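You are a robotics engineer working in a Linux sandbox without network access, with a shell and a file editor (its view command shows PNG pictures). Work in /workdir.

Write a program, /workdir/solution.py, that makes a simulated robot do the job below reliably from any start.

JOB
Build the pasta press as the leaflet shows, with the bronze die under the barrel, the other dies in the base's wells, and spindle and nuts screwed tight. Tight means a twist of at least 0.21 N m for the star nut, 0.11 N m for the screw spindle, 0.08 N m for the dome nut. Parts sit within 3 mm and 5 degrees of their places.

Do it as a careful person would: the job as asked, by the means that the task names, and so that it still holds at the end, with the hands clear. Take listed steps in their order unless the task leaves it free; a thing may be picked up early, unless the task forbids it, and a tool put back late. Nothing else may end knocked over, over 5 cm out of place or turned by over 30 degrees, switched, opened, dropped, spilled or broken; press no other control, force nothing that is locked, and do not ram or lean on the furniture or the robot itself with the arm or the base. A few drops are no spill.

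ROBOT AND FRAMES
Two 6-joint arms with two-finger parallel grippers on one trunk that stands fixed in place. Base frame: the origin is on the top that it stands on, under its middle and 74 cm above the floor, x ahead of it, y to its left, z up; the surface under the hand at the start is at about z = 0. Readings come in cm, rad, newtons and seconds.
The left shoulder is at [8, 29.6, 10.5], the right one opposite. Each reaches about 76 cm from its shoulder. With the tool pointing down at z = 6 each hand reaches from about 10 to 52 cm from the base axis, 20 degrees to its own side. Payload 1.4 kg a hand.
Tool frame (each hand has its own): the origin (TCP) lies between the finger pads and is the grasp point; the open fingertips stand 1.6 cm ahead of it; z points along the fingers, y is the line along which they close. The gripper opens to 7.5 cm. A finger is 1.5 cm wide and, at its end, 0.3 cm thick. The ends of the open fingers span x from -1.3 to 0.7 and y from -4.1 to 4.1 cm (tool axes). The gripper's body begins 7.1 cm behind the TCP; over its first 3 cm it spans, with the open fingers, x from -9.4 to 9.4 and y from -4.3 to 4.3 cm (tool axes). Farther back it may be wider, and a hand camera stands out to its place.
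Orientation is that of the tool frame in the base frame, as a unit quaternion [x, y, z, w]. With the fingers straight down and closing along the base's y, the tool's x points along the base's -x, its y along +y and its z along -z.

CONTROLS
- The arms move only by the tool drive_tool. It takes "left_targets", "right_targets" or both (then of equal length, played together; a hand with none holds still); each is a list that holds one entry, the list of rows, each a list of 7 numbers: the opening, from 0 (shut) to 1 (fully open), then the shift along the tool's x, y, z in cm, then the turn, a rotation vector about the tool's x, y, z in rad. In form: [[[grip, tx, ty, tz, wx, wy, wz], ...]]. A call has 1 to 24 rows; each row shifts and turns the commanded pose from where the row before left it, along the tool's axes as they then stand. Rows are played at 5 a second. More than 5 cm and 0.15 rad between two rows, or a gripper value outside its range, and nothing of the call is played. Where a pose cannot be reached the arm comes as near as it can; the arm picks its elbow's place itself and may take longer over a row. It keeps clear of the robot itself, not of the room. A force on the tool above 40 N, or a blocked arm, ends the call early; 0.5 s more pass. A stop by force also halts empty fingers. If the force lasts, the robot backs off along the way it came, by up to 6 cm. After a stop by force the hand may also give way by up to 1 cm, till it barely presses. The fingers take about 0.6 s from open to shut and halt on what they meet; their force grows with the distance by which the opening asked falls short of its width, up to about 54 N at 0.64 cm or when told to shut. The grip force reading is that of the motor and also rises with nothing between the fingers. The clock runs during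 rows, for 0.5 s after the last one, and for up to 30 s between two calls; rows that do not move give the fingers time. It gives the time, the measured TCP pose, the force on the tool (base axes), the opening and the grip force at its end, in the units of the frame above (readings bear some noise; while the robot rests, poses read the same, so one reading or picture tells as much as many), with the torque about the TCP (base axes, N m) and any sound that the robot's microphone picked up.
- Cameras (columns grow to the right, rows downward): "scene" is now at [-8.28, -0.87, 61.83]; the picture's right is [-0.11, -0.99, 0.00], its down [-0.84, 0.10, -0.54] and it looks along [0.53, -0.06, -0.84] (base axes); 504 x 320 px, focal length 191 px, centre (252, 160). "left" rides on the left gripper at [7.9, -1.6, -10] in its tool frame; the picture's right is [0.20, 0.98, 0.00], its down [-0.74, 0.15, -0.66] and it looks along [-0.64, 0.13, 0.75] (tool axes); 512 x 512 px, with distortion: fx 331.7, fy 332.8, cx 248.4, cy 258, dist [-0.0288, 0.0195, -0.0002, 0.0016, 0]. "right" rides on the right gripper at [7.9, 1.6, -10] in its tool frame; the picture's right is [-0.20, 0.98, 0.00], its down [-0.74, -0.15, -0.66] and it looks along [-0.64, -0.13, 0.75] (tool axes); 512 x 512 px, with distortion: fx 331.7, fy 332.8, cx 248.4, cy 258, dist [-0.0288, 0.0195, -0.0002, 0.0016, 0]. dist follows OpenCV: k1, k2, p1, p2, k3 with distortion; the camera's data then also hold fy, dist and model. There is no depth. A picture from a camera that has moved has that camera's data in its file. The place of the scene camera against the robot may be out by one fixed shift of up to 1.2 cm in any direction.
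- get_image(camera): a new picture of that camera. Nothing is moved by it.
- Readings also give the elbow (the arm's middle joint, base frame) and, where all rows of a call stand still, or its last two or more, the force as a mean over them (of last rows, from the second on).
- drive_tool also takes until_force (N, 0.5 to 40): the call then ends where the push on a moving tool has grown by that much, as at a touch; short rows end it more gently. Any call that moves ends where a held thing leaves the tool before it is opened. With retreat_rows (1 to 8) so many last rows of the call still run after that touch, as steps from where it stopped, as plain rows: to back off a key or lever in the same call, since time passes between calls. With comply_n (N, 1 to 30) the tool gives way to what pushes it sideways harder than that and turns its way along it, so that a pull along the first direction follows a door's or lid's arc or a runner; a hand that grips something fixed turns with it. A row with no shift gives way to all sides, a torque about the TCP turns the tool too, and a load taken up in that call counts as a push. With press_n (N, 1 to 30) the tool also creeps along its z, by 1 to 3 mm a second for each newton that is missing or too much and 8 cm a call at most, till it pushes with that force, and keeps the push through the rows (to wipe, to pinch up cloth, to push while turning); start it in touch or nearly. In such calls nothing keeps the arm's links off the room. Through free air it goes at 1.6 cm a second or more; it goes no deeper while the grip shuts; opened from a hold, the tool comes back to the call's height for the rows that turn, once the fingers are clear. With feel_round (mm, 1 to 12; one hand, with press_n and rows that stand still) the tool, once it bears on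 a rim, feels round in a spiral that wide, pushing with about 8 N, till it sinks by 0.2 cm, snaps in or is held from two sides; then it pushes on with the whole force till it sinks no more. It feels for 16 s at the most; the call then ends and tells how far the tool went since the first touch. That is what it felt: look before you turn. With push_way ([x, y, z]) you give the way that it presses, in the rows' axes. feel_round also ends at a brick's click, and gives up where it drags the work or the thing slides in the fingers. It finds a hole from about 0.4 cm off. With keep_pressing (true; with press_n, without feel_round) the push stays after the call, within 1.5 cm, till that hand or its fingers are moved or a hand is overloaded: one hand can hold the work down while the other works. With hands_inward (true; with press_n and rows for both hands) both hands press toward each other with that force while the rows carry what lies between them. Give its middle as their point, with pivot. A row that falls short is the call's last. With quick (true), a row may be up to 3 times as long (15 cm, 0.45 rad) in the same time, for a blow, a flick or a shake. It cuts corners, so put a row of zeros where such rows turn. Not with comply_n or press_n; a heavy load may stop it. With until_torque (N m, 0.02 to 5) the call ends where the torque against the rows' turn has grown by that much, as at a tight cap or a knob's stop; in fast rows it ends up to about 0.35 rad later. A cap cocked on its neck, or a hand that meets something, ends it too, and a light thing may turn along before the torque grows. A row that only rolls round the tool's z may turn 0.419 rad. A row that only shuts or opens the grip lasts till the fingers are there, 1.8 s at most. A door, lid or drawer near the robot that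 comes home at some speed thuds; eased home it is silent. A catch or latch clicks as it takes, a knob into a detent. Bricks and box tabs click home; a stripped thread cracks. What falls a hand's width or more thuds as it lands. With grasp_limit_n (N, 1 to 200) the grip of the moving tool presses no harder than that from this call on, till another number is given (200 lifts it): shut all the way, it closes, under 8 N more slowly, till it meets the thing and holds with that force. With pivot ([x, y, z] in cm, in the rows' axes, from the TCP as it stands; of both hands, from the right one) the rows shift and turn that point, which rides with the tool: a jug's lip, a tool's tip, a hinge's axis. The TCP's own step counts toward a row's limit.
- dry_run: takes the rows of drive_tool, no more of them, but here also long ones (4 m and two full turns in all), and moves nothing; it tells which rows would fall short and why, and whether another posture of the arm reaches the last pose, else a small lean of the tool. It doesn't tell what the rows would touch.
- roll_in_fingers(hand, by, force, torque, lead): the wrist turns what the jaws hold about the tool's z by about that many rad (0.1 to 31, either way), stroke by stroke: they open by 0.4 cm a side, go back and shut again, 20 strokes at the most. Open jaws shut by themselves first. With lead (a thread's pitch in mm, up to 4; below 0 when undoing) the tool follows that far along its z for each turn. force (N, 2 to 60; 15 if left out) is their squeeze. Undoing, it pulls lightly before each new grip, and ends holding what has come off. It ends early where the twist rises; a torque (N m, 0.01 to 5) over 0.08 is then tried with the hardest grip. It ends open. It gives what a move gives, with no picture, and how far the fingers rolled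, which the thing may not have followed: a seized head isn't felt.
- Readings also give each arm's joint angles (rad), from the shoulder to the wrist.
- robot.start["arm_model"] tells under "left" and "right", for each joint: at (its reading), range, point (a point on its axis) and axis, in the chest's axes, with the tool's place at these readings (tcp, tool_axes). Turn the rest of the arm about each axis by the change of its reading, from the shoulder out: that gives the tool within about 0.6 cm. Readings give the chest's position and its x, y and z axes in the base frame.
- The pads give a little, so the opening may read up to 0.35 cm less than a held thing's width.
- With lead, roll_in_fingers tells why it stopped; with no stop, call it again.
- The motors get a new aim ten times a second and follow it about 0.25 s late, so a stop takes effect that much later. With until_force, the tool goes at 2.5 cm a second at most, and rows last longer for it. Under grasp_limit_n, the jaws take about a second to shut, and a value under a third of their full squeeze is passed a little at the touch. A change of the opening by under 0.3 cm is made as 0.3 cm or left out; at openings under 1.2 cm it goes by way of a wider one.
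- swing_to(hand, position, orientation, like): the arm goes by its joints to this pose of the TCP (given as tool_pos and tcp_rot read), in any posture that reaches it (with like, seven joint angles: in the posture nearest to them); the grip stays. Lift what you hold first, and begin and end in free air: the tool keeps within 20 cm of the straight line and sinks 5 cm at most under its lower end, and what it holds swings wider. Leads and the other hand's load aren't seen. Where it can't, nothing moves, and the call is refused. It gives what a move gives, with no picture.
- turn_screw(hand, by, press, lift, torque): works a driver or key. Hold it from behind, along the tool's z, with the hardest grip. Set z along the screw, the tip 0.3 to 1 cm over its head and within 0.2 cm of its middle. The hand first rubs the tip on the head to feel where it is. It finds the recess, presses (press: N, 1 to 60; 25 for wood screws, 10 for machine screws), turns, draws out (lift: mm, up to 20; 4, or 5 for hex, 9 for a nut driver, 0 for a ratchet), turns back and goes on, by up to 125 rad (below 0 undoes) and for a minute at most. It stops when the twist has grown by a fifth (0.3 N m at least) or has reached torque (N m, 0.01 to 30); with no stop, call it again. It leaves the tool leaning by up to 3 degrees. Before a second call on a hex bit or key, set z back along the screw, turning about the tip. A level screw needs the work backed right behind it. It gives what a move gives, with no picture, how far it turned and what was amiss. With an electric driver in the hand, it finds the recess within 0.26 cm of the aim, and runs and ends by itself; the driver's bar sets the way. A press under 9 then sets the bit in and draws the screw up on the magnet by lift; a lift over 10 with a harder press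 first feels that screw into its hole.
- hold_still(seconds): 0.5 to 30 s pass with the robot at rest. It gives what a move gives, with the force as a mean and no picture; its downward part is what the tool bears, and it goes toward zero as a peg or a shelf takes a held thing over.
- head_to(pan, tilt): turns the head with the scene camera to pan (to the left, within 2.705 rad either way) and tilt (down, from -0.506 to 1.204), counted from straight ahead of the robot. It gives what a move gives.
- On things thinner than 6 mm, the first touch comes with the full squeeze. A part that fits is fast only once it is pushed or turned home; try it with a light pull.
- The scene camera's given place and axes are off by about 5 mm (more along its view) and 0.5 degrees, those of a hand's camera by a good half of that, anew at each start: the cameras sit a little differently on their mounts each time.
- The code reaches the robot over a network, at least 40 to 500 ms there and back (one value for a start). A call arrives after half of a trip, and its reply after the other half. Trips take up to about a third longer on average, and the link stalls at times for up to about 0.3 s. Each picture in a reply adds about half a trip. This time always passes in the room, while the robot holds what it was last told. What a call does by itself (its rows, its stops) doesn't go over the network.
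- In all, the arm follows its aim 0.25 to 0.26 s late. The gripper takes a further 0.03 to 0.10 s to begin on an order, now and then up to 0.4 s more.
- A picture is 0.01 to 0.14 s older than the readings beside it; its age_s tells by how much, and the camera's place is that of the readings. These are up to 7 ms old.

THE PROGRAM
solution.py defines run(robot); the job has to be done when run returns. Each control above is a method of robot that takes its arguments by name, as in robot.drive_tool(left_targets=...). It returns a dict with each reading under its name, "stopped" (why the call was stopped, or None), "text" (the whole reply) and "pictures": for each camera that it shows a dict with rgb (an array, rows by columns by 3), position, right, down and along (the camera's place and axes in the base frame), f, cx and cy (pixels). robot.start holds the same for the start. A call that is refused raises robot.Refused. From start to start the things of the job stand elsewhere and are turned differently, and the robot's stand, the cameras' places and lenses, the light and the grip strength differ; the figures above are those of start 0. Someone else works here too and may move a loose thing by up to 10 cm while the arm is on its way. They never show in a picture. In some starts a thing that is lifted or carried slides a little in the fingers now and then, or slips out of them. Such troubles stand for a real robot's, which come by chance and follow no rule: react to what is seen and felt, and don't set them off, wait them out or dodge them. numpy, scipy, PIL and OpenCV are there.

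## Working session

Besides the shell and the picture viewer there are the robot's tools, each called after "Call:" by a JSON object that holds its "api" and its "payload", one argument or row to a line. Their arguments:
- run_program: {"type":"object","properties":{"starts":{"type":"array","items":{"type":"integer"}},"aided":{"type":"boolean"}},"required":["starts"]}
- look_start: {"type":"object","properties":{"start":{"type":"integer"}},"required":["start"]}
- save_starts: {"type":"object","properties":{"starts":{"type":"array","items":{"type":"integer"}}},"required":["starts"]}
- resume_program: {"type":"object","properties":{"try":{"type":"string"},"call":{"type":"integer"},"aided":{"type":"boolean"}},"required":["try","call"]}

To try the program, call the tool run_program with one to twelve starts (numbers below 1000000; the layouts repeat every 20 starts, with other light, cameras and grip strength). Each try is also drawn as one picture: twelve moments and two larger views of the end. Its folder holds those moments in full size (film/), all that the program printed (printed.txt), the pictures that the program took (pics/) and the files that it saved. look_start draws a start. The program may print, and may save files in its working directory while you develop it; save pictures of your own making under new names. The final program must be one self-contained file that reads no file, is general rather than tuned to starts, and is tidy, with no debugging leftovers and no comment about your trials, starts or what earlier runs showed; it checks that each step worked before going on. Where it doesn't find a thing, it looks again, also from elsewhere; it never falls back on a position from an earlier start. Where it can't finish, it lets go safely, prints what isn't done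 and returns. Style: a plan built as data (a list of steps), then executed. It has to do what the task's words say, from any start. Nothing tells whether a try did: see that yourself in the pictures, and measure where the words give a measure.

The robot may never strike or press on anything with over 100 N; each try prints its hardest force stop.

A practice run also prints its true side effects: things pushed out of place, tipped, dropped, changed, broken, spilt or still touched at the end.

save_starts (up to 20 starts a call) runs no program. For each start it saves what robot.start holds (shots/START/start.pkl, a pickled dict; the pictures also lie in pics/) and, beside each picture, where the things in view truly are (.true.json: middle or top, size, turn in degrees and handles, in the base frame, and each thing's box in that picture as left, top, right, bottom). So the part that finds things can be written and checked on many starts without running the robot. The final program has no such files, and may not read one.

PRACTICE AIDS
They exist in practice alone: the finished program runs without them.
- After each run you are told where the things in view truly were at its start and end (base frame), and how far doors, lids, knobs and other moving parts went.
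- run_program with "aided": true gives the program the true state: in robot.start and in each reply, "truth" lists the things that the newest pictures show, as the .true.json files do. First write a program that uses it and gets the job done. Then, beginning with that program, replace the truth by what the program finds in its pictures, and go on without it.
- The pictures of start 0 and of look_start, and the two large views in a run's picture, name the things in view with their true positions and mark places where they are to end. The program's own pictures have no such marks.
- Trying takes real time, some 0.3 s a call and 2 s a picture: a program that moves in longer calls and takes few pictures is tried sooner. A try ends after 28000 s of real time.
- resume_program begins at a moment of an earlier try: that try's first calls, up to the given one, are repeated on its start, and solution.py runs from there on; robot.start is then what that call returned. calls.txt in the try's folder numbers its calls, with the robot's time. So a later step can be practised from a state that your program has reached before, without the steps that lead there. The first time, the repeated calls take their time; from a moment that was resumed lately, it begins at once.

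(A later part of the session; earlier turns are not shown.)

```bash
cd /workdir && cat src/80_job.py
```

```text
# ---------------------------------------------------------------- handling the parts

HOVER = 0.5  # how far above its entry a part is lined up
SLIP = np.array([0.12, 0.02, 0.12, 0.004, 0.03, 0.004])  # how a part may sit in the fingers, about the pad
SETTLED = np.array([0.07, 0.07, 0.05, 0.005, 0.005, 0.01])  # how a part lies on its seat
AIMS = [ORIGIN, ORIGIN, *0.11 * ring(5)[[0, 2, 4, 1, 3]]]  # at which a part is tried, from the middle of its entry


class Fitter(Scout):
    """Takes parts and puts them in their places."""

    def __init__(self, robot):
        super().__init__(robot)
        self.planner = Planner(self.world)
        self.grasp = None  # by which a part is held

    def seat(self, step, turn=0.0, height=0.0):
        """The pose of a part at a height above its seat."""
        return self.world.the(step.onto).pose @ shift(*step.seat) @ upright(z=height, yaw=turn)

    def miss(self, step, thing):
        """How far a part is from its seat: sideways, in height, and in tilt."""
        T = inv(self.seat(step)) @ thing.pose
        return norm(T[:2, 3]), T[2, 3], norm(T[:2, 2])

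    def height(self, step, thing):
        return self.miss(step, thing)[1]

    def tool(self, step, height, offset=ORIGIN):
        """The pose of the tool that holds its part at a height above the seat."""
        return shift(*offset) @ self.seat(step, self.grasp.turn, height) @ inv(self.grasp.arm.load.relative)

    # Taking and letting go.

    def hover(self, thing, grasp):
        """Brings the open hand over a thing and looks. Tells whether the grasp can still be had."""
        arm, heights, width = grasp.arm, (0, lift_for(thing)), opening(grasp, 0.8)
        low, high = (arm.reach(shift(z=height) @ thing.pose @ grasp.hold) for height in heights)
        self.go(arm, high, [low], width)
        thing.loosen(standing(thing.kind, 0.1, 0.02, 0))
        self.inspect([arm], thing)
        return self.planner.strain(arm, thing.pose @ grasp.hold, heights, width, self.world.obstacles([thing])) < np.inf

    def take(self, thing, grasp):
        """Comes down on a thing and shuts the fingers. From then on it rides with the hand, midway between them."""
        arm = grasp.arm

        def tool(height):
            return shift(z=height) @ thing.pose @ grasp.hold
        arm.slide(tool(lift_for(thing) - 1))
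        arm.slide(tool(1.0))
        self.inspect([arm], thing)
        arm.approach(tool(0), [0.2, 0.2, 0.12])
        arm.set_width(0)
        log('gripped', arm.width, 'off', twist(inv(tool(0)) @ arm.pose))  # DEBUG
        if abs(arm.width - grasp.width) > 0.6:
            self.world.forget(thing)
            raise Trouble(f'the fingers missed the {thing.name}')
        relative = inv(arm.pose) @ thing.pose
        thing.home, thing.thread = (thing.parent, thing.relative), None
        thing.put(arm, shift(y=-(relative @ grasp.hold @ PAD)[1, 3]) @ relative, np.zeros(6))
        arm.load, self.grasp = thing, grasp
        self.doubt_hold(SLIP + [0, 0.03, 0, 0.01, 0, 0.01])

    def doubt_hold(self, spread=SLIP):
        thing = self.grasp.arm.load
        thing.loosen(lever(inv(thing.relative) @ PAD, ORIGIN) @ np.diag(spread))

    def let_go(self, parent, relative, spread):
        arm, width = self.grasp.arm, opening(self.grasp, 0.4)
        arm.load.put(parent, relative, spread)
        arm.load = self.grasp = None
        arm.set_width(width)

    def set_down(self, spot):
        """Stands the held thing on the table."""
        arm, thing = self.grasp.arm, self.grasp.arm.load

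        def tool(height):
            return shift(z=height) @ spot @ inv(thing.relative)
        self.go(arm, arm.reach(tool(3)), [arm.reach(tool(0))])
        self.doubt_hold()
        self.glance([arm], thing)
        arm.slide(tool(0.8))
        arm.slide(tool(-0.1), step=0.3)
        self.let_go(None, upright(*thing.pose[:2, 3], 0, yaw_of(thing.pose)), standing(thing.kind, 0.2, 0.05))
        self.inspect([arm], thing)

    def candidates(self, step):
        """The parts that a step may use: one that is at the press already, or else the loose ones."""
        loose = [thing for thing in self.world.things if thing.name == step.part and not thing.mounted]
        return [thing for thing in loose if thing.root.name == 'base'] or loose

    def fetch(self, step):
        """Ends with a part of this step in a hand that can put it in place."""
        for _ in range(6):
            _, thing, grasp, spot = self.planner.choose(step, self.candidates(step), self.seat(step))
            log('grasp', grasp.arm.name, grasp.cost, grasp.tilt, spot is not None)  # DEBUG
            if not self.hover(thing, grasp):
                continue
            lift, at_press = lift_for(thing), thing.root.name == 'base'
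            self.take(thing, grasp)
            if not at_press:
                grasp.arm.move(z=lift, step=0.8)
            if spot is None:
                return
            self.set_down(spot @ upright(yaw=grasp.turn))
        raise Trouble(f'no hand gets hold of the {step.part}')

    # Fitting.

    def post_watcher(self, step, readings):
        """Brings the other hand to where it sees the part and its entry from the side. Returns the hands that look."""
        world, arm = self.world, self.grasp.arm
        watcher, skin = world.other(arm), arm.load.kind.skin[arm.load.kind.skin[:, 2] < 2.5]
        points = apply(self.seat(step, self.grasp.turn, step.entry + HOVER),
                       np.concatenate([skin, skin[skin[:, 2] < 0.1] - [0, 0, HOVER + 0.3]]))
        middle = points.mean(0)
        own = (arm.chain(readings[0])[0] @ arm.camera.relative)[:3, 3] - middle

        def merit(eye):
            ray = eye - middle
            across = norm(np.cross(own / norm(own), ray / norm(ray)))
            return across ** 2 / norm(ray) * np.exp(-3 * (ray[2] / norm(ray) - 0.35) ** 2)
        try:
            goal = world.vantage(watcher, points, (18, 30), merit, [arm.load, world.the(step.onto)], readings + [arm.q],
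                                 lambda eye: arm.hides(points, eye, readings[0]))
            world.travel(watcher, goal, FULL_WIDTH)
        except Blocked:
            log('no watcher')  # DEBUG
            return [arm]
        return [arm, watcher]

    def line_up(self, step, eyes, offset):
        """Brings the held part to just above its entry."""
        arm, thing, height = self.grasp.arm, self.grasp.arm.load, step.entry + HOVER
        self.doubt_hold()
        self.inspect(eyes, thing)
        for _ in range(3):
            if self.miss(step, thing)[2] > 0.04:
                arm.slide(self.tool(step, height + 1, offset), step=0.5)
            arm.approach(self.tool(step, height, offset), [0.08, 0.08, 0.2])
            self.inspect(eyes, thing)
            miss = twist(inv(shift(*offset) @ self.seat(step, self.grasp.turn, height)) @ thing.pose)
            log('miss', miss, 'sd', self.world.doubt(thing, self.world.the(step.onto)))  # DEBUG
            if norm(miss[:2]) < 0.1 and norm(miss[3:5]) < 0.02 and (thing.kind.fold != 2 or abs(miss[5]) < 0.01):
                break

    def guided(self, step):
        """Whether the held part has gone onto or into its guide."""
        arm, thing = self.grasp.arm, self.grasp.arm.load
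        aside, height, _ = self.miss(step, thing)
        if aside > 1.5 or height > step.entry + 0.3:
            return False
        if height < step.entry - 0.55:
            return True
        if not step.pitch:
            return aside < 0.15 and height < step.short + 0.28
        arm.slide(self.tool(step, step.entry + 0.8), step=0.5)
        log('lifted', self.height(step, thing) - step.entry)  # DEBUG
        return self.height(step, thing) < step.entry + 0.25  # a thread that has taken holds it back

    def present(self, step):
        """Carries the held part to its entry and starts it there. Returns the hands that look at it."""
        arm, thing, turn = self.grasp.arm, self.grasp.arm.load, self.grasp.turn
        busy = [arm.reach(self.tool(step, height)) for height in step.heights[::-1]]
        if step.pitch:
            busy += [arm.solve(self.seat(step, turn - size, step.short) @ inv(thing.relative)) for size in (0.5, 1.0)]
        busy = [q for q in busy if q is not None]
        self.go(arm, busy[0], busy)
        eyes = self.post_watcher(step, busy)
        depth = max(step.entry - 0.9, step.end)
        for offset in AIMS:
            self.line_up(step, eyes, offset)
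            arm.move(z=depth - self.height(step, thing), step=0.25)
            log('in', self.height(step, thing) - depth)  # DEBUG
            if self.height(step, thing) > max(depth + 0.25, step.short + 0.1):
                arm.wiggle(0.25)
                log('wiggled', self.height(step, thing) - depth)  # DEBUG
            self.doubt_hold()
            self.inspect(eyes, thing)
            log('seen', twist(inv(self.seat(step, turn, depth)) @ thing.pose))  # DEBUG
            if self.guided(step):
                return eyes
        raise Trouble(f'the {thing.name} does not go in')

    def lower(self, step):
        """Slides the held part down its guide, to where it is let go or its thread takes."""
        arm, thing = self.grasp.arm, self.grasp.arm.load
        if self.height(step, thing) > step.end + 1.1:
            arm.slide(self.tool(step, step.end + 0.7), step=0.6, until_force=15)
        if self.height(step, thing) > step.end + 0.2:
            arm.slide(self.tool(step, step.end), step=0.3)
        if self.height(step, thing) > step.short + 0.4:
            arm.wiggle(0.2)
        log('down', twist(inv(self.seat(step, self.grasp.turn, step.short)) @ thing.pose))  # DEBUG
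        if self.height(step, thing) > step.short + 0.7:
            raise Trouble(f'the {thing.name} sticks on its way down')

    def seated(self, step, thing):
        aside, height, tilt = self.miss(step, thing)
        return aside < 0.27 and abs(height) < 0.3 and tilt < 0.075

    def mount(self, step, thing):
        """Notes that a part is in its place for good."""
        place = inv(self.world.the(step.onto).pose) @ thing.pose
        thing.put(self.world.the(step.onto), upright(*place[:2, 3], step.seat[2], yaw_of(place)),
                  standing(thing.kind, 0.04, 0.005))
        thing.mounted = True
        self.world.the('base').loosen(standing(KINDS['base'], 0.03, 0.003, 0))

    def bring(self, step):
        """Ends with a part held at the end of its guide. Returns the hands that look at it."""
        if not self.grasp:
            self.fetch(step)
        eyes = [self.grasp.arm] if self.guided(step) else self.present(step)
        self.lower(step)
        return eyes

    def insert(self, step):
        """Does a step without a thread."""
        placed = [thing for thing in self.candidates(step) if not self.grasp and self.seated(step, thing)]
        if not placed:
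            eyes = self.bring(step)
            arm, placed = self.grasp.arm, [self.grasp.arm.load]
            in_place = self.world.the(step.onto), shift(*step.seat) @ upright(yaw=self.grasp.turn), SETTLED
            self.let_go(*in_place)
            self.world.back_off(arm)
            self.inspect(eyes, placed[0])
            log('check', np.array(self.miss(step, placed[0])))  # DEBUG
            if not self.seated(step, placed[0]):
                placed[0].put(*in_place)
                self.world.forget(placed[0])  # so that it is looked at afresh, from elsewhere
                raise Trouble(f'the {step.part} does not seem to sit right')
        self.mount(step, placed[0])


# ---------------------------------------------------------------- screwing

SWIFT, BRISK, GENTLE = 0.29, 0.24, 0.1  # turns for each row


def eased(count):
    """Shares of a way, up to 1, for a move that takes count rows at full speed, but starts and ends gently."""
    steps = np.array([0.5] + [1] * int(count) + [0.5])
    return np.cumsum(steps) / steps.sum()


class Screwer(Fitter):
    """Turns threaded parts by strokes: the whole hand swings round the thread's axis."""

    def arc(self, step, stroke, height, turns):
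        """The joint readings for some turns of a stroke."""
        return [stroke.arm.reach(self.seat(step, turn, height) @ stroke.hold) for turn in turns]

    def turned(self, step, stroke):
        """How far the hand has come in a stroke."""
        middle = self.seat(step, stroke.start - stroke.size / 2)
        return stroke.size / 2 - yaw_of(inv(middle) @ stroke.arm.pose @ inv(stroke.hold))

    def twist_felt(self, step, arm):
        """The twist about the thread's axis as last read, with the arm's own friction."""
        return arm.torque[2] + np.cross((arm.pose - self.seat(step))[:3, 3] / 100, arm.force)[2]

    def swing_back(self, step, stroke, height):
        """Swings the open fingers back past the start of a stroke and up to it, so that the arm has no slack."""
        arm, size = stroke.arm, self.turned(step, stroke) + RUN_UP
        turns = np.append(RUN_UP - size * (1 - eased(abs(size) / SWIFT)), RUN_UP * np.array([1, 0.5, 0]))
        path = [arm.goal] + self.arc(step, stroke, height, stroke.start + turns)
        arm.follow(path, [stroke.opening / FULL_WIDTH] * len(path), quick=True)
        arm.trim = arm.trim + 0.6 * (arm.goal - arm.q)

    def twist_on(self, step, stroke, height, brisk):
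        """Turns the part in the fingers through a stroke. Tells whether its twist ended that."""
        turns = stroke.start - stroke.size * eased(stroke.size / (BRISK if brisk else GENTLE))
        try:
            stroke.arm.follow(self.arc(step, stroke, height, turns), quick=bool(brisk),
                              until_torque=0.36 if brisk else 0.24)
        except Halted:
            return True
        return False

    def tighten(self, step, stroke, height, idle):
        """Turns on by little steps till the twist is well over tight, or stays over it while the fingers slip.

        Tells whether it came to that.
        """
        done, spare = self.turned(step, stroke), [0.0] * 4
        for turn in stroke.start - np.arange(done + 0.02, min(done + 0.3, stroke.size + OVERRUN), 0.02):
            stroke.arm.follow(self.arc(step, stroke, height, [turn] * 2))
            spare.append(self.twist_felt(step, stroke.arm) - idle - step.tight)
            log('   more', np.degrees(self.turned(step, stroke) - done), self.twist_felt(step, stroke.arm), idle)  # DEBUG
            if spare[-1] > 0.14 and spare[-2] > 0 or min(spare[-4:]) > 0.07:
                return True
        return False

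    def reckon(self, step, thing, stroke):
        """Notes how far a stroke has brought a part down its thread."""
        turned = self.turned(step, stroke)
        thing.thread -= step.pitch * turned / (2 * np.pi)
        thing.put(self.world.the(step.onto), shift(*step.seat) @ upright(z=max(thing.thread, 0), yaw=stroke.start - turned),
                  standing(thing.kind, 0.03, 0.3, 0.08))

    def start_thread(self, step):
        """Sets a part on its thread and turns it as far as the hand that has brought it can. Returns part and hand."""
        eyes = self.bring(step)
        arm, thing = self.grasp.arm, self.grasp.arm.load
        stroke = Stroke(arm, inv(thing.relative), 0.0, self.grasp.turn, min(self.grasp.swing, 1.0))
        self.twist_on(step, stroke, step.end, brisk=False)
        self.let_go(None, thing.pose, np.zeros(6))
        thing.thread = step.short
        self.reckon(step, thing, stroke)
        self.inspect(eyes, thing)
        log('started', np.array(self.miss(step, thing)))  # DEBUG
        return thing, arm

    def run_down(self, step, thing, stroke):
        """Screws a part on, stroke by stroke. Tells whether it got tight."""
        world, arm, frictions = self.world, stroke.arm, [0.12]
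        lead = step.pitch * stroke.size / (2 * np.pi)
        for count in range(int((max(thing.thread, 0) + 3 * step.pitch) / lead)):
            height = max(thing.thread, 0)
            if count % 6 == 0:
                world.study([world.look(arm)], [other for other in world.near(thing.middle, 9) if other is not thing])
            self.swing_back(step, stroke, height)
            arm.follow([arm.goal], [0.0])
            if abs(arm.width - thing.kind.grips[0].width) > 0.7:
                world.forget(thing)
                raise Trouble(f'the fingers missed the {thing.name}')
            stopped = self.twist_on(step, stroke, height, brisk=height > lead + 0.3 * step.pitch)
            log('   turned', count, stopped, np.degrees(self.turned(step, stroke)), thing.thread, self.twist_felt(step, arm))  # DEBUG
            frictions += [] if stopped else [self.twist_felt(step, arm)]
            tight = stopped and self.tighten(step, stroke, height, np.clip(np.median(frictions), 0.08, 0.25))
            self.reckon(step, thing, stroke)
            if tight:
                return True
        return False

    def screw(self, step):
        """Does a step with a thread."""
        begun = [thing for thing in self.candidates(step) if thing.thread is not None and thing.root.name == 'base']
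        thing, arm = (begun[0], None) if begun else self.start_thread(step)
        stroke = self.planner.stroke(thing, self.seat(step), (0, step.short), arm)
        log('stroke', stroke.arm.name, np.degrees(np.arccos(-stroke.hold[2, 2])), np.degrees(stroke.size))  # DEBUG
        busy = self.arc(step, stroke, max(thing.thread, 0), stroke.start - np.linspace(0, stroke.size, 6))
        self.go(stroke.arm, busy[0], busy, stroke.opening)
        tight = self.run_down(step, thing, stroke)
        stroke.arm.set_width(stroke.opening)
        self.world.back_off(stroke.arm)
        self.glance([stroke.arm], thing)
        log('check', np.array(self.miss(step, thing)), thing.thread)  # DEBUG
        if not tight:
            thing.thread = None
            raise Trouble(f'the {thing.name} does not get tight')
        if self.height(step, thing) > 0.35:
            raise Trouble(f'the {thing.name} binds before it is down')
        self.mount(step, thing)


# ---------------------------------------------------------------- the whole job

TRIES = 6


class Job(Screwer):
    """Carries out steps, and sets right what goes wrong in them."""

    def persist(self, task, action, remedy=lambda failures: None):
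        """Does something, and after each failure a remedy and the same again."""
        for failures in range(TRIES):
            try:
                if failures:
                    remedy(failures)
                return action()
            except (Trouble, self.world.robot.Refused) as trouble:
                print(f'{task}: {trouble}')
                log('TROUBLE', trouble)  # DEBUG
                self.planner.blame()
        raise Trouble(f'{task} failed {TRIES} times')

    def begin(self):
        for arm in self.world.arms:
            with suppress(Halted):
                arm.rise()
        self.persist('finding the parts', self.survey)

    def do(self, step):
        action = self.screw if step.pitch else self.insert
        self.persist(f'fitting the {step.part}', lambda: action(step), lambda failures: self.recover(step, failures))

    def free_fingers(self, step):
        """Opens fingers that are shut on nothing or on a part of the press, and takes note of a part that has fallen."""
        if self.grasp:
            arm, thing = self.grasp.arm, self.grasp.arm.load
            arm.set_width(0)
            if arm.width < self.grasp.width - 0.7:
                self.let_go(*self.landing(step, thing), standing(thing.kind, 0.2))
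                thing.lost = True
        for arm in self.world.arms:
            if arm.grip == 0 and not arm.load:
                arm.set_width(min(arm.width + 1.6, FULL_WIDTH))

    def landing(self, step, thing):
        """The parent and the pose that a part most likely has once it has fallen from where it was held."""
        parent, relative = thing.home
        if self.miss(step, thing)[0] < 0.6:
            return self.world.the(step.onto), shift(*step.seat) @ upright(z=step.short * (step.pitch > 0), yaw=self.grasp.turn)
        if parent and norm((parent.pose @ relative - thing.pose)[:2, 3]) < 2:
            return parent, relative
        return None, upright(*thing.pose[:2, 3], 0, yaw_of(thing.pose))

    def recover(self, step, failures):
        """Makes ready for another try: looks at everything anew, and gives up a hold that has not served."""
        self.free_fingers(step)
        if self.grasp and self.guided(step):
            return
        self.search()
        if self.grasp and failures > 1 and self.grasp.arm.load.kind.stands:
            self.set_down(self.planner.spot_for(self.grasp))

    def withdraw(self, step):
        """Lets go of whatever is held and takes the hands away."""
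        self.free_fingers(step)
        if self.grasp and self.guided(step):
            self.let_go(*self.landing(step, self.grasp.arm.load), np.zeros(6))
        elif self.grasp:
            self.set_down(self.planner.spot_for(self.grasp))
        self.park_both()


def run(robot):
    job, done = Job(robot), 0
    try:
        job.begin()
        for step in PLAN:
            log('STEP', done, step.part)  # DEBUG
            job.do(step)
            done += 1
        print('The press is built.')
    except Trouble as trouble:
        print(f'Stopped, as {trouble}. Not done:', ', '.join(step.part for step in PLAN[done:]))
    try:
        job.persist('taking the hands away', lambda: job.withdraw(PLAN[min(done, len(PLAN) - 1)]))
    except Trouble:
        print('The hands are not clear.')
```

```bash
cd /workdir && cat dev/oracle.py && cat tmp/ev.sh && cat tmp/w/ev31.txt && cat tmp/ed.py && cat dev/full.py && cat dev/rig.py
```

```text
"""kinematic stand-in with perfect vision: runs the whole logic offline. usage: oracle.py "[layouts]" [events] """
import sys,pickle,copy,time,traceback; sys.path.insert(0,'/workdir/dev')
import press
from press import *
np.set_printoptions(precision=2,suppress=True,linewidth=170)
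class Obj:
    def __init__(s,name,T): s.name,s.T,s.kind,s.thread,s.home=name,T,KINDS[name],None,T
class Oracle:
    class Refused(Exception): pass
    def __init__(s,n,events={}):
        s.start=pickle.load(open(f'/workdir/shots/{n}/start.pkl','rb')); s.t=0; s.n=0; s.pics=0; s.events=dict(events); s.slow=0
        s.objs=[Obj(k,T) for k,T in pickle.load(open(f'/workdir/dev/layouts/full{n}.pkl','rb'))]
        s.objs+=[Obj(k,s.the('rack').T@shift(*p)) for k,*p in RACK]
        s.T={h:pose(Rotation.from_quat(s.start[h+'_tcp_rot']).as_matrix(),s.start[h+'_tool_pos']) for h in SIDES}; s.w={h:7.5 for h in SIDES}
        s.q={h:joints_for(SIDES[h],s.T[h]) for h in SIDES}; s.held={h:None for h in SIDES}; s.tq={h:0 for h in SIDES}
        s.wall=upright(yaw=np.radians(40))@shift(80) if n in(0,11) else shift(90); s.hits={}; s.travelling=False; s.k=-1; s.gaze=None
    def the(s,name): return next(o for o in s.objs if o.name==name)
    def arm(s,h): return s.job.world.arms[h=='right']
    def seat(s): st=PLAN[s.k]; return s.the(st.onto).T@shift(*st.seat)
    def reply(s,stopped=None):
        r={'stopped':stopped,'t':s.t}; s.n+=1; s.t+=.3
        for h in SIDES:
            T=chain(SIDES[h],s.q[h])[0]
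            r[h+'_tcp_rot']=Rotation.from_matrix(T[:3,:3]).as_quat(); r[h+'_tool_pos']=T[:3,3]; r[h+'_grip_width']=s.w[h]
            r[h+'_force']=[0,0,0]; r[h+'_wrist_torque']=[0,0,.1+s.tq[h]]
        return r
    def drop(s,h,aside=0):
        o=s.held[h][0]; s.held[h]=None; s.tq[h]=0; st=PLAN[s.k]; M=inv(s.seat())@o.T
        if o.thread is not None: return
        if norm(M[:2,3])<.5 and M[2,3]<st.entry+.2: o.T=s.seat()@upright(z=st.short*(st.pitch>0),yaw=yaw_of(M))
        elif norm((o.T-o.home)[:2,3])<1 and not aside: o.T=o.home
        else:
            ob=Obstacles([(p.T,x) for p in s.objs if p is not o for x in p.kind.shape if x.form!='mark']+[(np.eye(4),x) for x in STAND]); p=o.T[:2,3]; rng=np.random.default_rng(0); r=0
            while ob.gaps(np.array([[*p,.5,o.kind.radius]])).min()<(2 if aside else 0): r+=.2; p=o.T[:2,3]+rng.normal(0,r,2)
            o.T=upright(*p,0,yaw_of(o.T))
    def step(s,h,width):
        arm=s.arm(h); q=joints_for(SIDES[h],s.T[h]); lag,droop=friction(SIDES[h],q); q=q+droop; s.q[h]=np.clip(s.q[h],q-lag,q+lag)
        T=arm.chain(s.q[h])[0]
        if s.held[h] and width>s.held[h][2]: s.drop(h)
        if not s.held[h] and width==0:
            pad=(T@PAD)[:3,3]
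            for o in s.objs:
                l=apply(inv(o.T),pad)
                if o.kind.grips and abs(l[2]-(hold_for(o.kind,40,o.kind.grips[0])@PAD)[2,3])<.6 and (g:=[g for g in o.kind.grips+o.kind.spare for k in BOTH if norm(l[:2]-np.array(g[1:3])*k)<.7]) and s.w[h]>g[0].width-.2: s.held[h]=[o,inv(T)@o.T,g[0].width]; break
        s.w[h]=width
        if s.held[h]:
            o,rel,wd=s.held[h]; s.w[h]=wd-.05; st=PLAN[s.k]; M=inv(s.seat())@T@rel; z=M[2,3]
            if o.thread is not None:
                o.thread+=np.angle(np.exp(1j*(yaw_of(T@rel)-yaw_of(o.T))))*st.pitch/2/np.pi; z=max(o.thread,0); s.tq[h]=max(-o.thread,0)/st.pitch*2*np.pi*1.7; o.tq=max(getattr(o,'tq',0),s.tq[h]); s.slow+=.2
            elif norm(M[:2,3])<.5 and z<st.short*(st.pitch>0):
                z=st.short*(st.pitch>0); o.thread=z if st.pitch else None
            if z!=M[2,3]:
                T=shift(z=z-M[2,3])@T; q=arm.solve(T); s.q[h]=s.q[h] if q is None else q
            o.T=T@rel
        if s.travelling:
            o=s.held[h] and s.held[h][0]; placed=[(p.name,p.T,x) for p in s.objs if p is not o for x in p.kind.shape if x.form!='mark']+[('wall',s.wall,box(20,200,0,200))]
            g=arm.body(s.q[h],s.w[h]).gaps(Obstacles([p[1:] for p in placed])); k=np.argmin(g)
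            if g[k]<-.15: key=(s.k,h,placed[k-1][0] if k else 'table'); s.hits[key]=min(s.hits.get(key,0),round(float(g[k]),1))
    def drive_tool(s,**k):
        for h in SIDES:
            rows=k.get(h+'_targets',[[]])[0]; assert len(rows)<=24; t0=s.tq[h]; f=3 if k.get('quick') else 1
            for row in rows:
                assert norm(np.array(row[1:4]))<=5*f and norm(np.array(row[4:]))<=.15*f and 0<=row[0]<=1
                s.T[h]=s.T[h]@pose(Rotation.from_rotvec(row[4:]).as_matrix(),row[1:4]); s.t+=.2; s.step(h,row[0]*7.5); stop=None
                if s.tq[h]-t0>k.get('until_torque',9): stop='torque'
                ev=s.events.get(s.k)
                if s.held[h] and ev and ev[0]=='drop':
                    s.events[s.k]=('drop',ev[1]-1)
                    if ev[1]<=0: s.drop(h,1); s.w[h]=0; del s.events[s.k]; stop='the held thing left the tool'
                if stop: s.T[h]=chain(SIDES[h],s.q[h])[0]; s.t+=.5; return s.reply(stop)
        s.t+=.5; return s.reply()
    def swing_to(s,hand,position,orientation,like):
        s.T[hand]=pose(Rotation.from_quat(orientation).as_matrix(),position); s.t+=1; return s.reply()
    def head_to(s,pan,tilt): s.gaze=(pan,tilt); return s.reply()
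    def get_image(s,camera):
        p=dict(s.start['pictures'][camera]); T=camera_pose(p); s.pics+=1; s.n+=1; s.t+=.3
        if camera=='scene': p0,t0=s.start['head pan, tilt']; T=pose(rz(s.gaze[0])@ry(s.gaze[1]-t0)@rz(-p0)@T[:3,:3],T[:3,3])
        else: T=chain(SIDES[camera],s.q[camera])[0]@s.arm(camera).lens
        p['right'],p['down'],p['along'],p['position']=T[:3].T
        return {'pictures':{camera:p}}
O=[None]
def observe(w,views,thing,suspect=False):
    if all(len(Match(view,thing.kind.lines or thing.kind.shape,thing.pose,np.zeros((6,1)),thing.middle,w.cover(view.eye,[thing])).edges(np.zeros(1))[0])<(12 if view.camera is w.head else 20) for view in views): return None
    o=min((o for o in O[0].objs if o.name==thing.name),key=lambda o:norm((o.T-thing.pose)[:3,3]))
    if norm((o.T-thing.pose)[:3,3])>1.5: return .1
    T=o.T if thing.kind.fold else o.T@upright(yaw=yaw_of(inv(o.T)@thing.pose))
    thing.relative=T if thing.parent is None else inv(thing.parent.pose)@T
    return .85
def options(w,view,thing,cells):
    for o in O[0].objs:
        if o.name==thing.name and o.T[2,3]<.2 and norm(cells-o.T[:3,3]).min()<1.5: yield .9,o.name,o.T
View._map_edges=lambda s:None; World.observe=World.examine=observe; World.options=options; World.trial=lambda *a:Trial(None,None,NO_FIT)
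_travel=World.travel; _rise=Arm.rise; _init=Job.__init__; _do=Job.do; _hover=Fitter.hover
def watched(f):
    def g(*a,**k):
        O[0].travelling=True
        try: return f(*a,**k)
        finally: O[0].travelling=False
    return g
World.travel=watched(_travel); Arm.rise=watched(_rise)
def init(j,robot): _init(j,robot); robot.job=j
def do(j,step): O[0].k+=1; return _do(j,step)
def hover(j,thing,grasp):
    s=O[0]; ev=s.events.get(s.k)
    if ev and ev[0]=='move':
        del s.events[s.k]; name=ev[1] or thing.root.name; o=min((o for o in s.objs if o.name==name),key=lambda o:norm((o.T-thing.pose)[:3,3])); rng=np.random.default_rng(s.k)
        group=[p for p in s.objs if p is o or p.T[2,3]>.5 and name in('rack','base') and norm((p.T-o.T)[:2,3])<11]
        ob=Obstacles([(p.T,x) for p in s.objs if p not in group for x in p.kind.shape if x.form!='mark']+[(np.eye(4),x) for x in STAND])
        for _ in range(200):
            d=shift(*(rz(rng.uniform(0,7))[:,0]*rng.uniform(4,10)))
            if ob.gaps(np.insert(apply(d@o.T,o.kind.skin),3,0,1)).min()>2.5: break
        else: d=np.eye(4)
        for p in group: p.T=d@p.T; p.home=d@p.home
    return _hover(j,thing,grasp)
Job.__init__=init; Job.do=do; Fitter.hover=hover
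if __name__=='__main__':
  for n in eval(sys.argv[1]):
    s=O[0]=Oracle(n,eval(sys.argv[2]) if len(sys.argv)>2 else {}); f=open(f'/workdir/tmp/w/oracle{n}.txt','w'); notes=[]; t0=time.process_time()
    def log(*a):
        print(s.n,f'{s.t:.0f} cpu {time.process_time()-t0:.0f}',*a,file=f,flush=True)
        if a[0] in('TROUBLE','no watcher'): notes.append(f'{s.k}: {a[-1]}')
        if a[0]=='grasp' and (a[4] or a[2]>4): notes.append(f'{s.k}: {"staged" if a[4] else ""} {a[2]:.1f}')
        if a[0]=='stroke': notes.append(f'{a[1][0]}{a[3]:.0f}')
        if a[0]=='search': notes.append('s')
    press.log=log; press.print=lambda *a:notes.append(' '.join(map(str,a))[:70]) if 'Stopped' in a[0] or 'clear' in a[0] else None
    try: run(s)
    except Exception: notes.append(traceback.format_exc()[-700:])
    print(n,f'sim {s.t:.0f} (gripped {s.slow:.0f}) calls {s.n} pics {s.pics} cpu {time.process_time()-t0:.0f}',notes,s.hits,[round(o.tq,2) for o in s.objs if hasattr(o,'tq')],flush=True)
cd /workdir
nice -n 19 python3 dev/oracle.py "[0,2,3,6,8,10,11,13,15,16,18,19]"
nice -n 19 python3 dev/oracle.py "[1,4,12]" "{0:('drop',12),2:('drop',14),4:('drop',25),6:('drop',25),8:('drop',3),10:('drop',25),11:('drop',20),13:('drop',20),16:('drop',25),17:('drop',10)}"
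nice -n 19 python3 dev/oracle.py "[5,7,14]" "{0:('move',None),2:('move',None),4:('move',None),5:('move','base'),7:('move',None),9:('move','base'),10:('move',None),13:('move',None),15:('move','base'),17:('move',None)}"
0 sim 1650 (gripped 206) calls 806 pics 205 cpu 63 ['5:  4.8', 'r114', 'r114', 'r114', 'r108'] {} [np.float64(0.38), np.float64(0.38), np.float64(0.32), np.float64(0.52)]
2 sim 1675 (gripped 204) calls 821 pics 211 cpu 65 ['5:  5.1', 'l108', '14: staged 1.8', 'l114', 'l114', 'l108'] {} [np.float64(0.38), np.float64(0.37), np.float64(0.33), np.float64(0.52)]
3 sim 1621 (gripped 202) calls 806 pics 208 cpu 64 ['5:  4.9', 'l108', 'l108', 'l114', 'l108'] {} [np.float64(0.36), np.float64(0.32), np.float64(0.37), np.float64(0.52)]
6 sim 1678 (gripped 200) calls 827 pics 216 cpu 69 ['s', '5:  5.0', 'r120', '14: staged 4.1', 'l114', 'l120', '17: staged 0.1', 'l108'] {} [np.float64(0.38), np.float64(0.35), np.float64(0.33), np.float64(0.34)]
8 sim 1755 (gripped 202) calls 864 pics 220 cpu 86 ['s', 's', 's', 's', 's', 's', 's', '0: no watcher', '3: staged 0.3', '5:  4.9', '10: staged 2.1', 'l108', 'l108', 'l108', 'l102'] {} [np.float64(0.37), np.float64(0.4), np.float64(0.37), np.float64(0.35)]
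10 sim 1705 (gripped 200) calls 840 pics 215 cpu 60 ['3: staged 0.3', '5:  5.3', 'l108', 'l120', 'l108', '16: staged 0.0', 'l108'] {} [np.float64(0.36), np.float64(0.37), np.float64(0.33), np.float64(0.36)]
11 sim 1618 (gripped 203) calls 802 pics 206 cpu 61 ['5:  4.9', 'r108', 'r120', 'r114', 'r108'] {} [np.float64(0.36), np.float64(0.38), np.float64(0.32), np.float64(0.52)]
13 sim 1710 (gripped 203) calls 845 pics 218 cpu 70 ['s', 's', '3: staged 0.3', '5:  5.0', 'l108', '14: staged 1.6', 'l114', 'l114', 'l108'] {} [np.float64(0.37), np.float64(0.35), np.float64(0.32), np.float64(0.52)]
15 sim 1697 (gripped 205) calls 828 pics 215 cpu 85 ['3: staged 0.4', '5:  4.9', 'l108', '14: staged 0.9', 'l114', 'l114', 'l114'] {} [np.float64(0.37), np.float64(0.39), np.float64(0.35), np.float64(0.52)]
16 sim 1673 (gripped 200) calls 825 pics 211 cpu 131 ['3: staged 0.4', '5:  4.9', 'l108', 'l120', 'l108', 'l108'] {} [np.float64(0.36), np.float64(0.37), np.float64(0.32), np.float64(0.35)]
18 sim 1930 (gripped 204) calls 922 pics 244 cpu 126 ['s', 's', 's', 's', 's', 's', 's', 's', 's', 's', 's', 's', '5:  4.9', 'l108', '14: the star nut is missing', 's', 's', 's', 's', 's', 's', 's', 's', 's', 's', 's', 's', '14: the star nut is missing', 's', 's', 's', 's', 's', '14: staged 1.0', 'l108', 'l114', 'l102'] {} [np.float64(0.37), np.float64(0.4), np.float64(0.36), np.float64(0.53)]
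19 sim 1648 (gripped 203) calls 815 pics 210 cpu 156 ['3: staged 0.5', '5:  5.0', 'r120', 'l120', 'l114', 'l108'] {} [np.float64(0.35), np.float64(0.32), np.float64(0.38), np.float64(0.52)]
1 sim 870 (gripped 0) calls 365 pics 123 cpu 139 ['0: the left arm the held thing left the tool', '2: the left arm the held thing left the tool', '3: staged 0.6', '4: the left arm the held thing left the tool', 's', 's', 's', 's', 's', 's', 's', 's', 's', 's', 's', 's', '4: the die plate is missing', 's', 's', 's', 's', 's', 's', 's', 's', 's', 's', 's', 's', '4: the die plate is missing', 's', 's', 's', 's', 's', 's', 's', 's', 's', 's', 's', 's', '4: the die plate is missing', 's', 's', 's', 's', 's', 's', 's', 's', 's', 's', 's', 's', '4: the die plate is missing', 's', 's', 's', 's', 's', 's', 's', 's', 's', 's', 's', 's', '4: the die plate is missing', 'Stopped, as fitting the die plate failed 6 times. Not done: die plate,'] {} []
4 sim 910 (gripped 0) calls 475 pics 157 cpu 161 ['0: the left arm the held thing left the tool', '2: the left arm the held thing left the tool', '3: staged 0.4', '4: the left arm the held thing left the tool', '5:  5.3', '6: the left arm the held thing left the tool', '8: the left arm the held thing left the tool', '10: the right arm the held thing left the tool', '11: the left arm the held thing left the tool', '12: no hand can bring the washer to its place', '12: no hand can bring the washer to its place', '12: no hand can bring the washer to its place', '12: no hand can bring the washer to its place', '12: no hand can bring the washer to its place', '12: no hand can bring the washer to its place', 'Stopped, as fitting the washer failed 6 times. Not done: washer, star '] {} []
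12 sim 1018 (gripped 0) calls 516 pics 172 cpu 127 ['s', 's', 's', 's', 's', 's', 's', 's', 's', '0: the right arm the held thing left the tool', '2: the left arm the held thing left the tool', '2: staged 0.5', '3: staged 0.4', '3: no free way for the left arm', '3: staged 0.8', '4: the left arm the held thing left the tool', '5:  5.0', '6: the left arm the held thing left the tool', '8: the left arm the held thing left the tool', '10: the left arm the held thing left the tool', '11: the left arm the held thing left the tool', '12: no hand can bring the washer to its place', '12: no hand can bring the washer to its place', '12: no hand can bring the washer to its place', '12: no hand can bring the washer to its place', '12: no hand can bring the washer to its place', '12: no hand can bring the washer to its place', 'Stopped, as fitting the washer failed 6 times. Not done: washer, star '] {} []
5 sim 1275 (gripped 88) calls 622 pics 193 cpu 159 ['0: the white die is not where it should be', '2: the rack is not where it should be', '4: the die plate is not where it should be', '5:  5.2', '5: the base is not where it should be', '5:  5.0', '7: the piston is not where it should be', '9: the base is not where it should be', '10: the crosshead is not where it should be', '13: the star nut is not where it should be', 'r120', 'l114', '15: the base is not where it should be', '15: the left arm cannot reach that far', '15: the left arm cannot reach that far', '15: the left arm cannot reach that far', '15: the left arm cannot reach that far', '15: the left arm cannot reach that far', 'Stopped, as fitting the spindle failed 6 times. Not done: spindle, whe'] {(5, 'left', 'base'): -2.5, (9, 'left', 'base'): -0.5} [np.float64(0.36), np.float64(0.35)]
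7 sim 1867 (gripped 205) calls 901 pics 238 cpu 142 ['0: the white die is not where it should be', '0: no watcher', '2: the short pillar is not where it should be', 's', '4: the die plate is not where it should be', '5:  4.9', '5: the base is not where it should be', '5:  5.3', '7: the piston is not where it should be', '9: the base is not where it should be', '10: the crosshead is not where it should be', '13: the star nut is not where it should be', 'l108', 'l108', '15: the spindle is not where it should be', 's', 's', '15:  4.2', 'l108', '17: the dome nut is not where it should be', 'l96'] {(5, 'left', 'base'): -1.0, (9, 'left', 'base'): -0.9, (15, 'left', 'star nut'): -0.3} [np.float64(0.36), np.float64(0.36), np.float64(0.43), np.float64(0.35)]
14 sim 1816 (gripped 203) calls 879 pics 237 cpu 135 ['0: the white die is not where it should be', '2: the short pillar is not where it should be', 's', '4: the die plate is not where it should be', '5:  4.9', '5: the base is not where it should be', '5:  5.3', '7: the piston is not where it should be', '9: the base is not where it should be', '10: the crosshead is not where it should be', '13: the star nut is not where it should be', 'r120', 'l120', '15: the spindle is not where it should be', 'l108', '17: the dome nut is not where it should be', 'r114'] {(2, 'left', 'spindle'): -0.4, (5, 'left', 'base'): -0.4} [np.float64(0.39), np.float64(0.36), np.float64(0.36), np.float64(0.35)]
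def sub(f,*pairs):
    p='/workdir/src/'+f; s=open(p).read()
    for a,b in zip(pairs[::2],pairs[1::2]):
        assert s.count(a)==1,(f,a,s.count(a)); s=s.replace(a,b)
    open(p,'w').write(s)
def cut(f,a,b,new):
    p='/workdir/src/'+f; s=open(p).read(); assert s.count(a)==1,(f,a,s.count(a)); i=s.index(a); j=s.index(b,i) if b else len(s)
    open(p,'w').write(s[:i]+new+s[j:])
"""the whole program with logs; cfg: resume [run, call], until, skip, limit (real s), fix (code)"""
from rig import *
class Enough(Exception): pass
_do,_survey,_init,_recover=Job.do,Job.begin,Job.__init__,Job.recover
def crack(job,step):
    thing=job.world.the(step.part); stroke=job.planner.stroke(thing,job.seat(step),(0,step.short),None); arm=stroke.arm
    busy=job.arc(step,stroke,0,stroke.start-np.linspace(0,stroke.size,6)); job.go(arm,busy[0],busy,stroke.opening)
    job.swing_back(step,stroke,0); arm.follow([arm.goal],[0.0])
    for turn in np.arange(0.04,min(stroke.size,1.1),0.04):
        arm.follow(job.arc(step,stroke,0,[stroke.start-turn]*2)); log('   crack',np.degrees(turn),np.degrees(job.turned(step,stroke)),job.twist_felt(step,arm),arm.width,[t['yaw'] for t in R[0].truth if t['name']=='dome nut'])
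    arm.set_width(stroke.opening); job.world.back_off(arm)
def run(robot):
    rob,old,first,cfg=begin(robot); count=[-1]
    if 'layouts' in cfg:
        far=lambda n:sum(min([norm(T[:2,3]-tpose(t)[:2,3]) for name,T in pickle.load(open(f'/workdir/dev/layouts/full{n}.pkl','rb')) if name==NAME.get(t['name'],t['name'])],default=0) for t in robot.start['truth'])
        n=min(range(20),key=far); print('layout',n); cfg.update(cfg['layouts'].get(str(n),{}))
    def init(j,r):
        if old: j.__dict__.update(old.__dict__)
        else: _init(j,r)
        rob.job=j
    def survey(j):
        if not old: _survey(j); save(j,0)
        job=j; exec(cfg.get('fix',''))
    def do(j,step):
        count[0]+=1; k=count[0]
        if k<(first or 0) or k in cfg.get('skip',[]): return
        if k>=cfg.get('until',99) or time.time()-rob.t0>cfg.get('limit',1e9): raise Enough
        _do(j,step)
        near=(inv(j.world.the('base').pose)@j.seat(step))[:3,3]; got=true_place(rob,step.part,near)
        if got: log('TRUE',step.part,got[0],'tilt',got[1],'wanted',near)
        save(j,k+1)
        if k==cfg.get('crack'): crack(j,step)
    def recover(j,step,failures):
        save(j,count[0])
        if failures>cfg.get('patience',9) or time.time()-rob.t0>cfg.get('limit',1e9): raise Enough
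        _recover(j,step,failures)
    Job.__init__,Job.begin,Job.do,Job.recover=init,survey,do,recover
    try: press.run(rob)
    except Enough: print('enough at',count[0])
    except Exception: log(traceback.format_exc()[-1200:]); print('CRASH at',count[0],traceback.format_exc()[-200:])
    print('real',round(time.time()-rob.t0),'cpu',round(time.process_time()))
"""development rig: call counting, overlays, state pickles"""
import press, pickle, time, os, json, traceback
from press import *
np.set_printoptions(precision=2,suppress=True,linewidth=170)
NAME={'press base':'base','brass washer':'washer','crosshead bar':'crosshead','brass barrel':'barrel','nylon piston':'piston','hand wheel':'wheel','screw spindle':'spindle'}
def tpose(t):
    T=upright(*t['centre'][:2],t['foot_top_z'][0],np.radians(t['yaw']+90))
    return T@shift(x=3) if t['name']=='press base' else T
def lean(r):
    return {**r,'pictures':{c:{k:v for k,v in p.items() if k!='rgb'} for c,p in r.get('pictures',{}).items()}}
class Rob:
    def __init__(s,robot,n=0):
        s._r=robot; s.start=robot.start; s.Refused=robot.Refused; s.n=n; s.t=robot.start.get('t',0); s.last=robot.start; s.f=open('calls.pkl','wb'); s.t0=time.time(); s.known={}; s.truth=[]; s.job=None
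        pickle.dump(('start',{},robot.start,n),s.f); s.watch(robot.start)
    def watch(s,r):
        if not r.get('truth'): return
        s.truth=r['truth']; held={a.load.name for a in s.job.world.arms if a.load} if s.job else ()
        for t in r['truth']:
            name=NAME.get(t['name'],t['name']); old=s.known.setdefault(name,[]); now=np.array(t['centre']+[t['tilt']/20]); most=2 if name in('short pillar','long pillar','washer','star nut') else 1
            d=[norm(now-o) for o in old]
            if len(old)<most and min(d,default=9)>1.5: old.append(now); continue
            k=int(np.argmin(d))
            if d[k]>.45:
                if len(old)==2:
                    rest=[np.array(u['centre']+[u['tilt']/20]) for u in r['truth'] if u['name']==t['name'] and u is not t]
                    if rest and norm(rest[0]-old[k])<.45: k=1-k
                if name not in held and R[0]: log('    truth',name,old[k][:3],'->',now[:3],'tilt',t['tilt'])
                old[k]=now
    def __getattr__(s,name):
        if name.startswith('_'): raise AttributeError(name)
        f=getattr(s._r,name)
        def call(**k):
            t0=time.time(); r=f(**k); r['real']=time.time()-t0; s.n+=1; s.t=r.get('t',s.t)
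            if 't' in r: s.last=r
            s.watch(r)
            pickle.dump((name,k,lean(r),s.n),s.f); s.f.flush()
            if r.get('stopped'): log('STOPPED',r['stopped'])
            for key in r:
                if 'sound' in key or 'heard' in key or 'out of reach' in key: log('NOTE',key,r[key])
            return r
        return call
R=[None]
def fmt(a):
    if isinstance(a,(float,np.floating)): return f'{a:.2f}'
    if isinstance(a,np.ndarray) and a.shape==(6,): return '['+' '.join(f'{10*x:.1f}' for x in a[:3])+' mm '+' '.join(f'{np.degrees(x):.1f}' for x in a[3:])+' deg]'
    return str(a)
LOGF=[None]
def log(*a):
    if LOGF[0] is None: LOGF[0]=open('log.txt','w')
    print(f'{R[0].n:4d} {R[0].t:6.1f}',*[fmt(x) for x in a],file=LOGF[0],flush=True)
press.log=log
_study=World.study; _view=View.__init__
def view_init(v,picture,camera): _view(v,picture,camera); v.n=R[0].n if R[0] else 0
View.__init__=view_init
def study(w,views,things,suspect=None):
    before={t:t.middle-views[0].eye for t in things}
    sh=_study(w,views,things,suspect)
    cams=[next((a.name for a in w.arms if a.camera is view.camera),'scene') for view in views]
    log('   look',*cams,'; '.join(f'{t.name} {s:.2f} d{10*norm(t.middle-views[0].camera.pose[:3,3]-before[t]):.1f}' for t,s in sh.items() if s is not None))
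    rob=w.robot; w.robot=None; pairs=[a.pairs for a in w.arms]
    for a in w.arms: a.robot=None; a.pairs=[]
    with open('looks.pkl','ab') as f:
        cov=w.belief.covariance; poses=[view.camera.pose for view in views]; w.belief.covariance=None
        for cam,view,T in zip(cams,views,poses): pickle.dump((view.n,cam,T,w,[sh.get(t) for t in w.things]),f)
    w.belief.covariance=cov; w.robot=rob
    for a,p in zip(w.arms,pairs): a.robot=rob; a.pairs=p
    return sh
World.study=study
def set_robot(job,robot):
    job.world.robot=robot
    for a in job.world.arms: a.robot=robot
def save(job,tag):
    rob=job.world.robot; set_robot(job,None); os.makedirs('st',exist_ok=True)
    pickle.dump((job,tag),open(f'st/{rob.n}.pkl','wb')); set_robot(job,rob); log('SAVED',tag,'real',round(time.time()-rob.t0),'cpu',round(time.process_time()))
def true_place(rob,name,near):
    """the true pose of a thing in the true base's frame, nearest to a place in that frame"""
    b=[t for t in rob.truth if t['name']=='press base']
    ts=[t for t in rob.truth if NAME.get(t['name'],t['name'])==name]
    if b and ts: rob.base=tpose(b[0])
    if not ts or not hasattr(rob,'base'): return None
    t=min(ts,key=lambda t:norm((inv(rob.base)@tpose(t))[:3,3]-near))
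    return (inv(rob.base)@tpose(t))[:3,3],t['tilt'],t['yaw']
def begin(robot):
    """returns rob, job or None, tag"""
    cfg=json.load(open('/workdir/dev/cfg.json'))
    if cfg.get('resume'):
        run,n=cfg['resume']; job,tag=pickle.load(open(f'/workdir/runs/{run}/st/{n}.pkl','rb'))
        R[0]=Rob(robot,n); set_robot(job,R[0]); return R[0],job,tag,cfg
    R[0]=Rob(robot); return R[0],None,None,cfg
```

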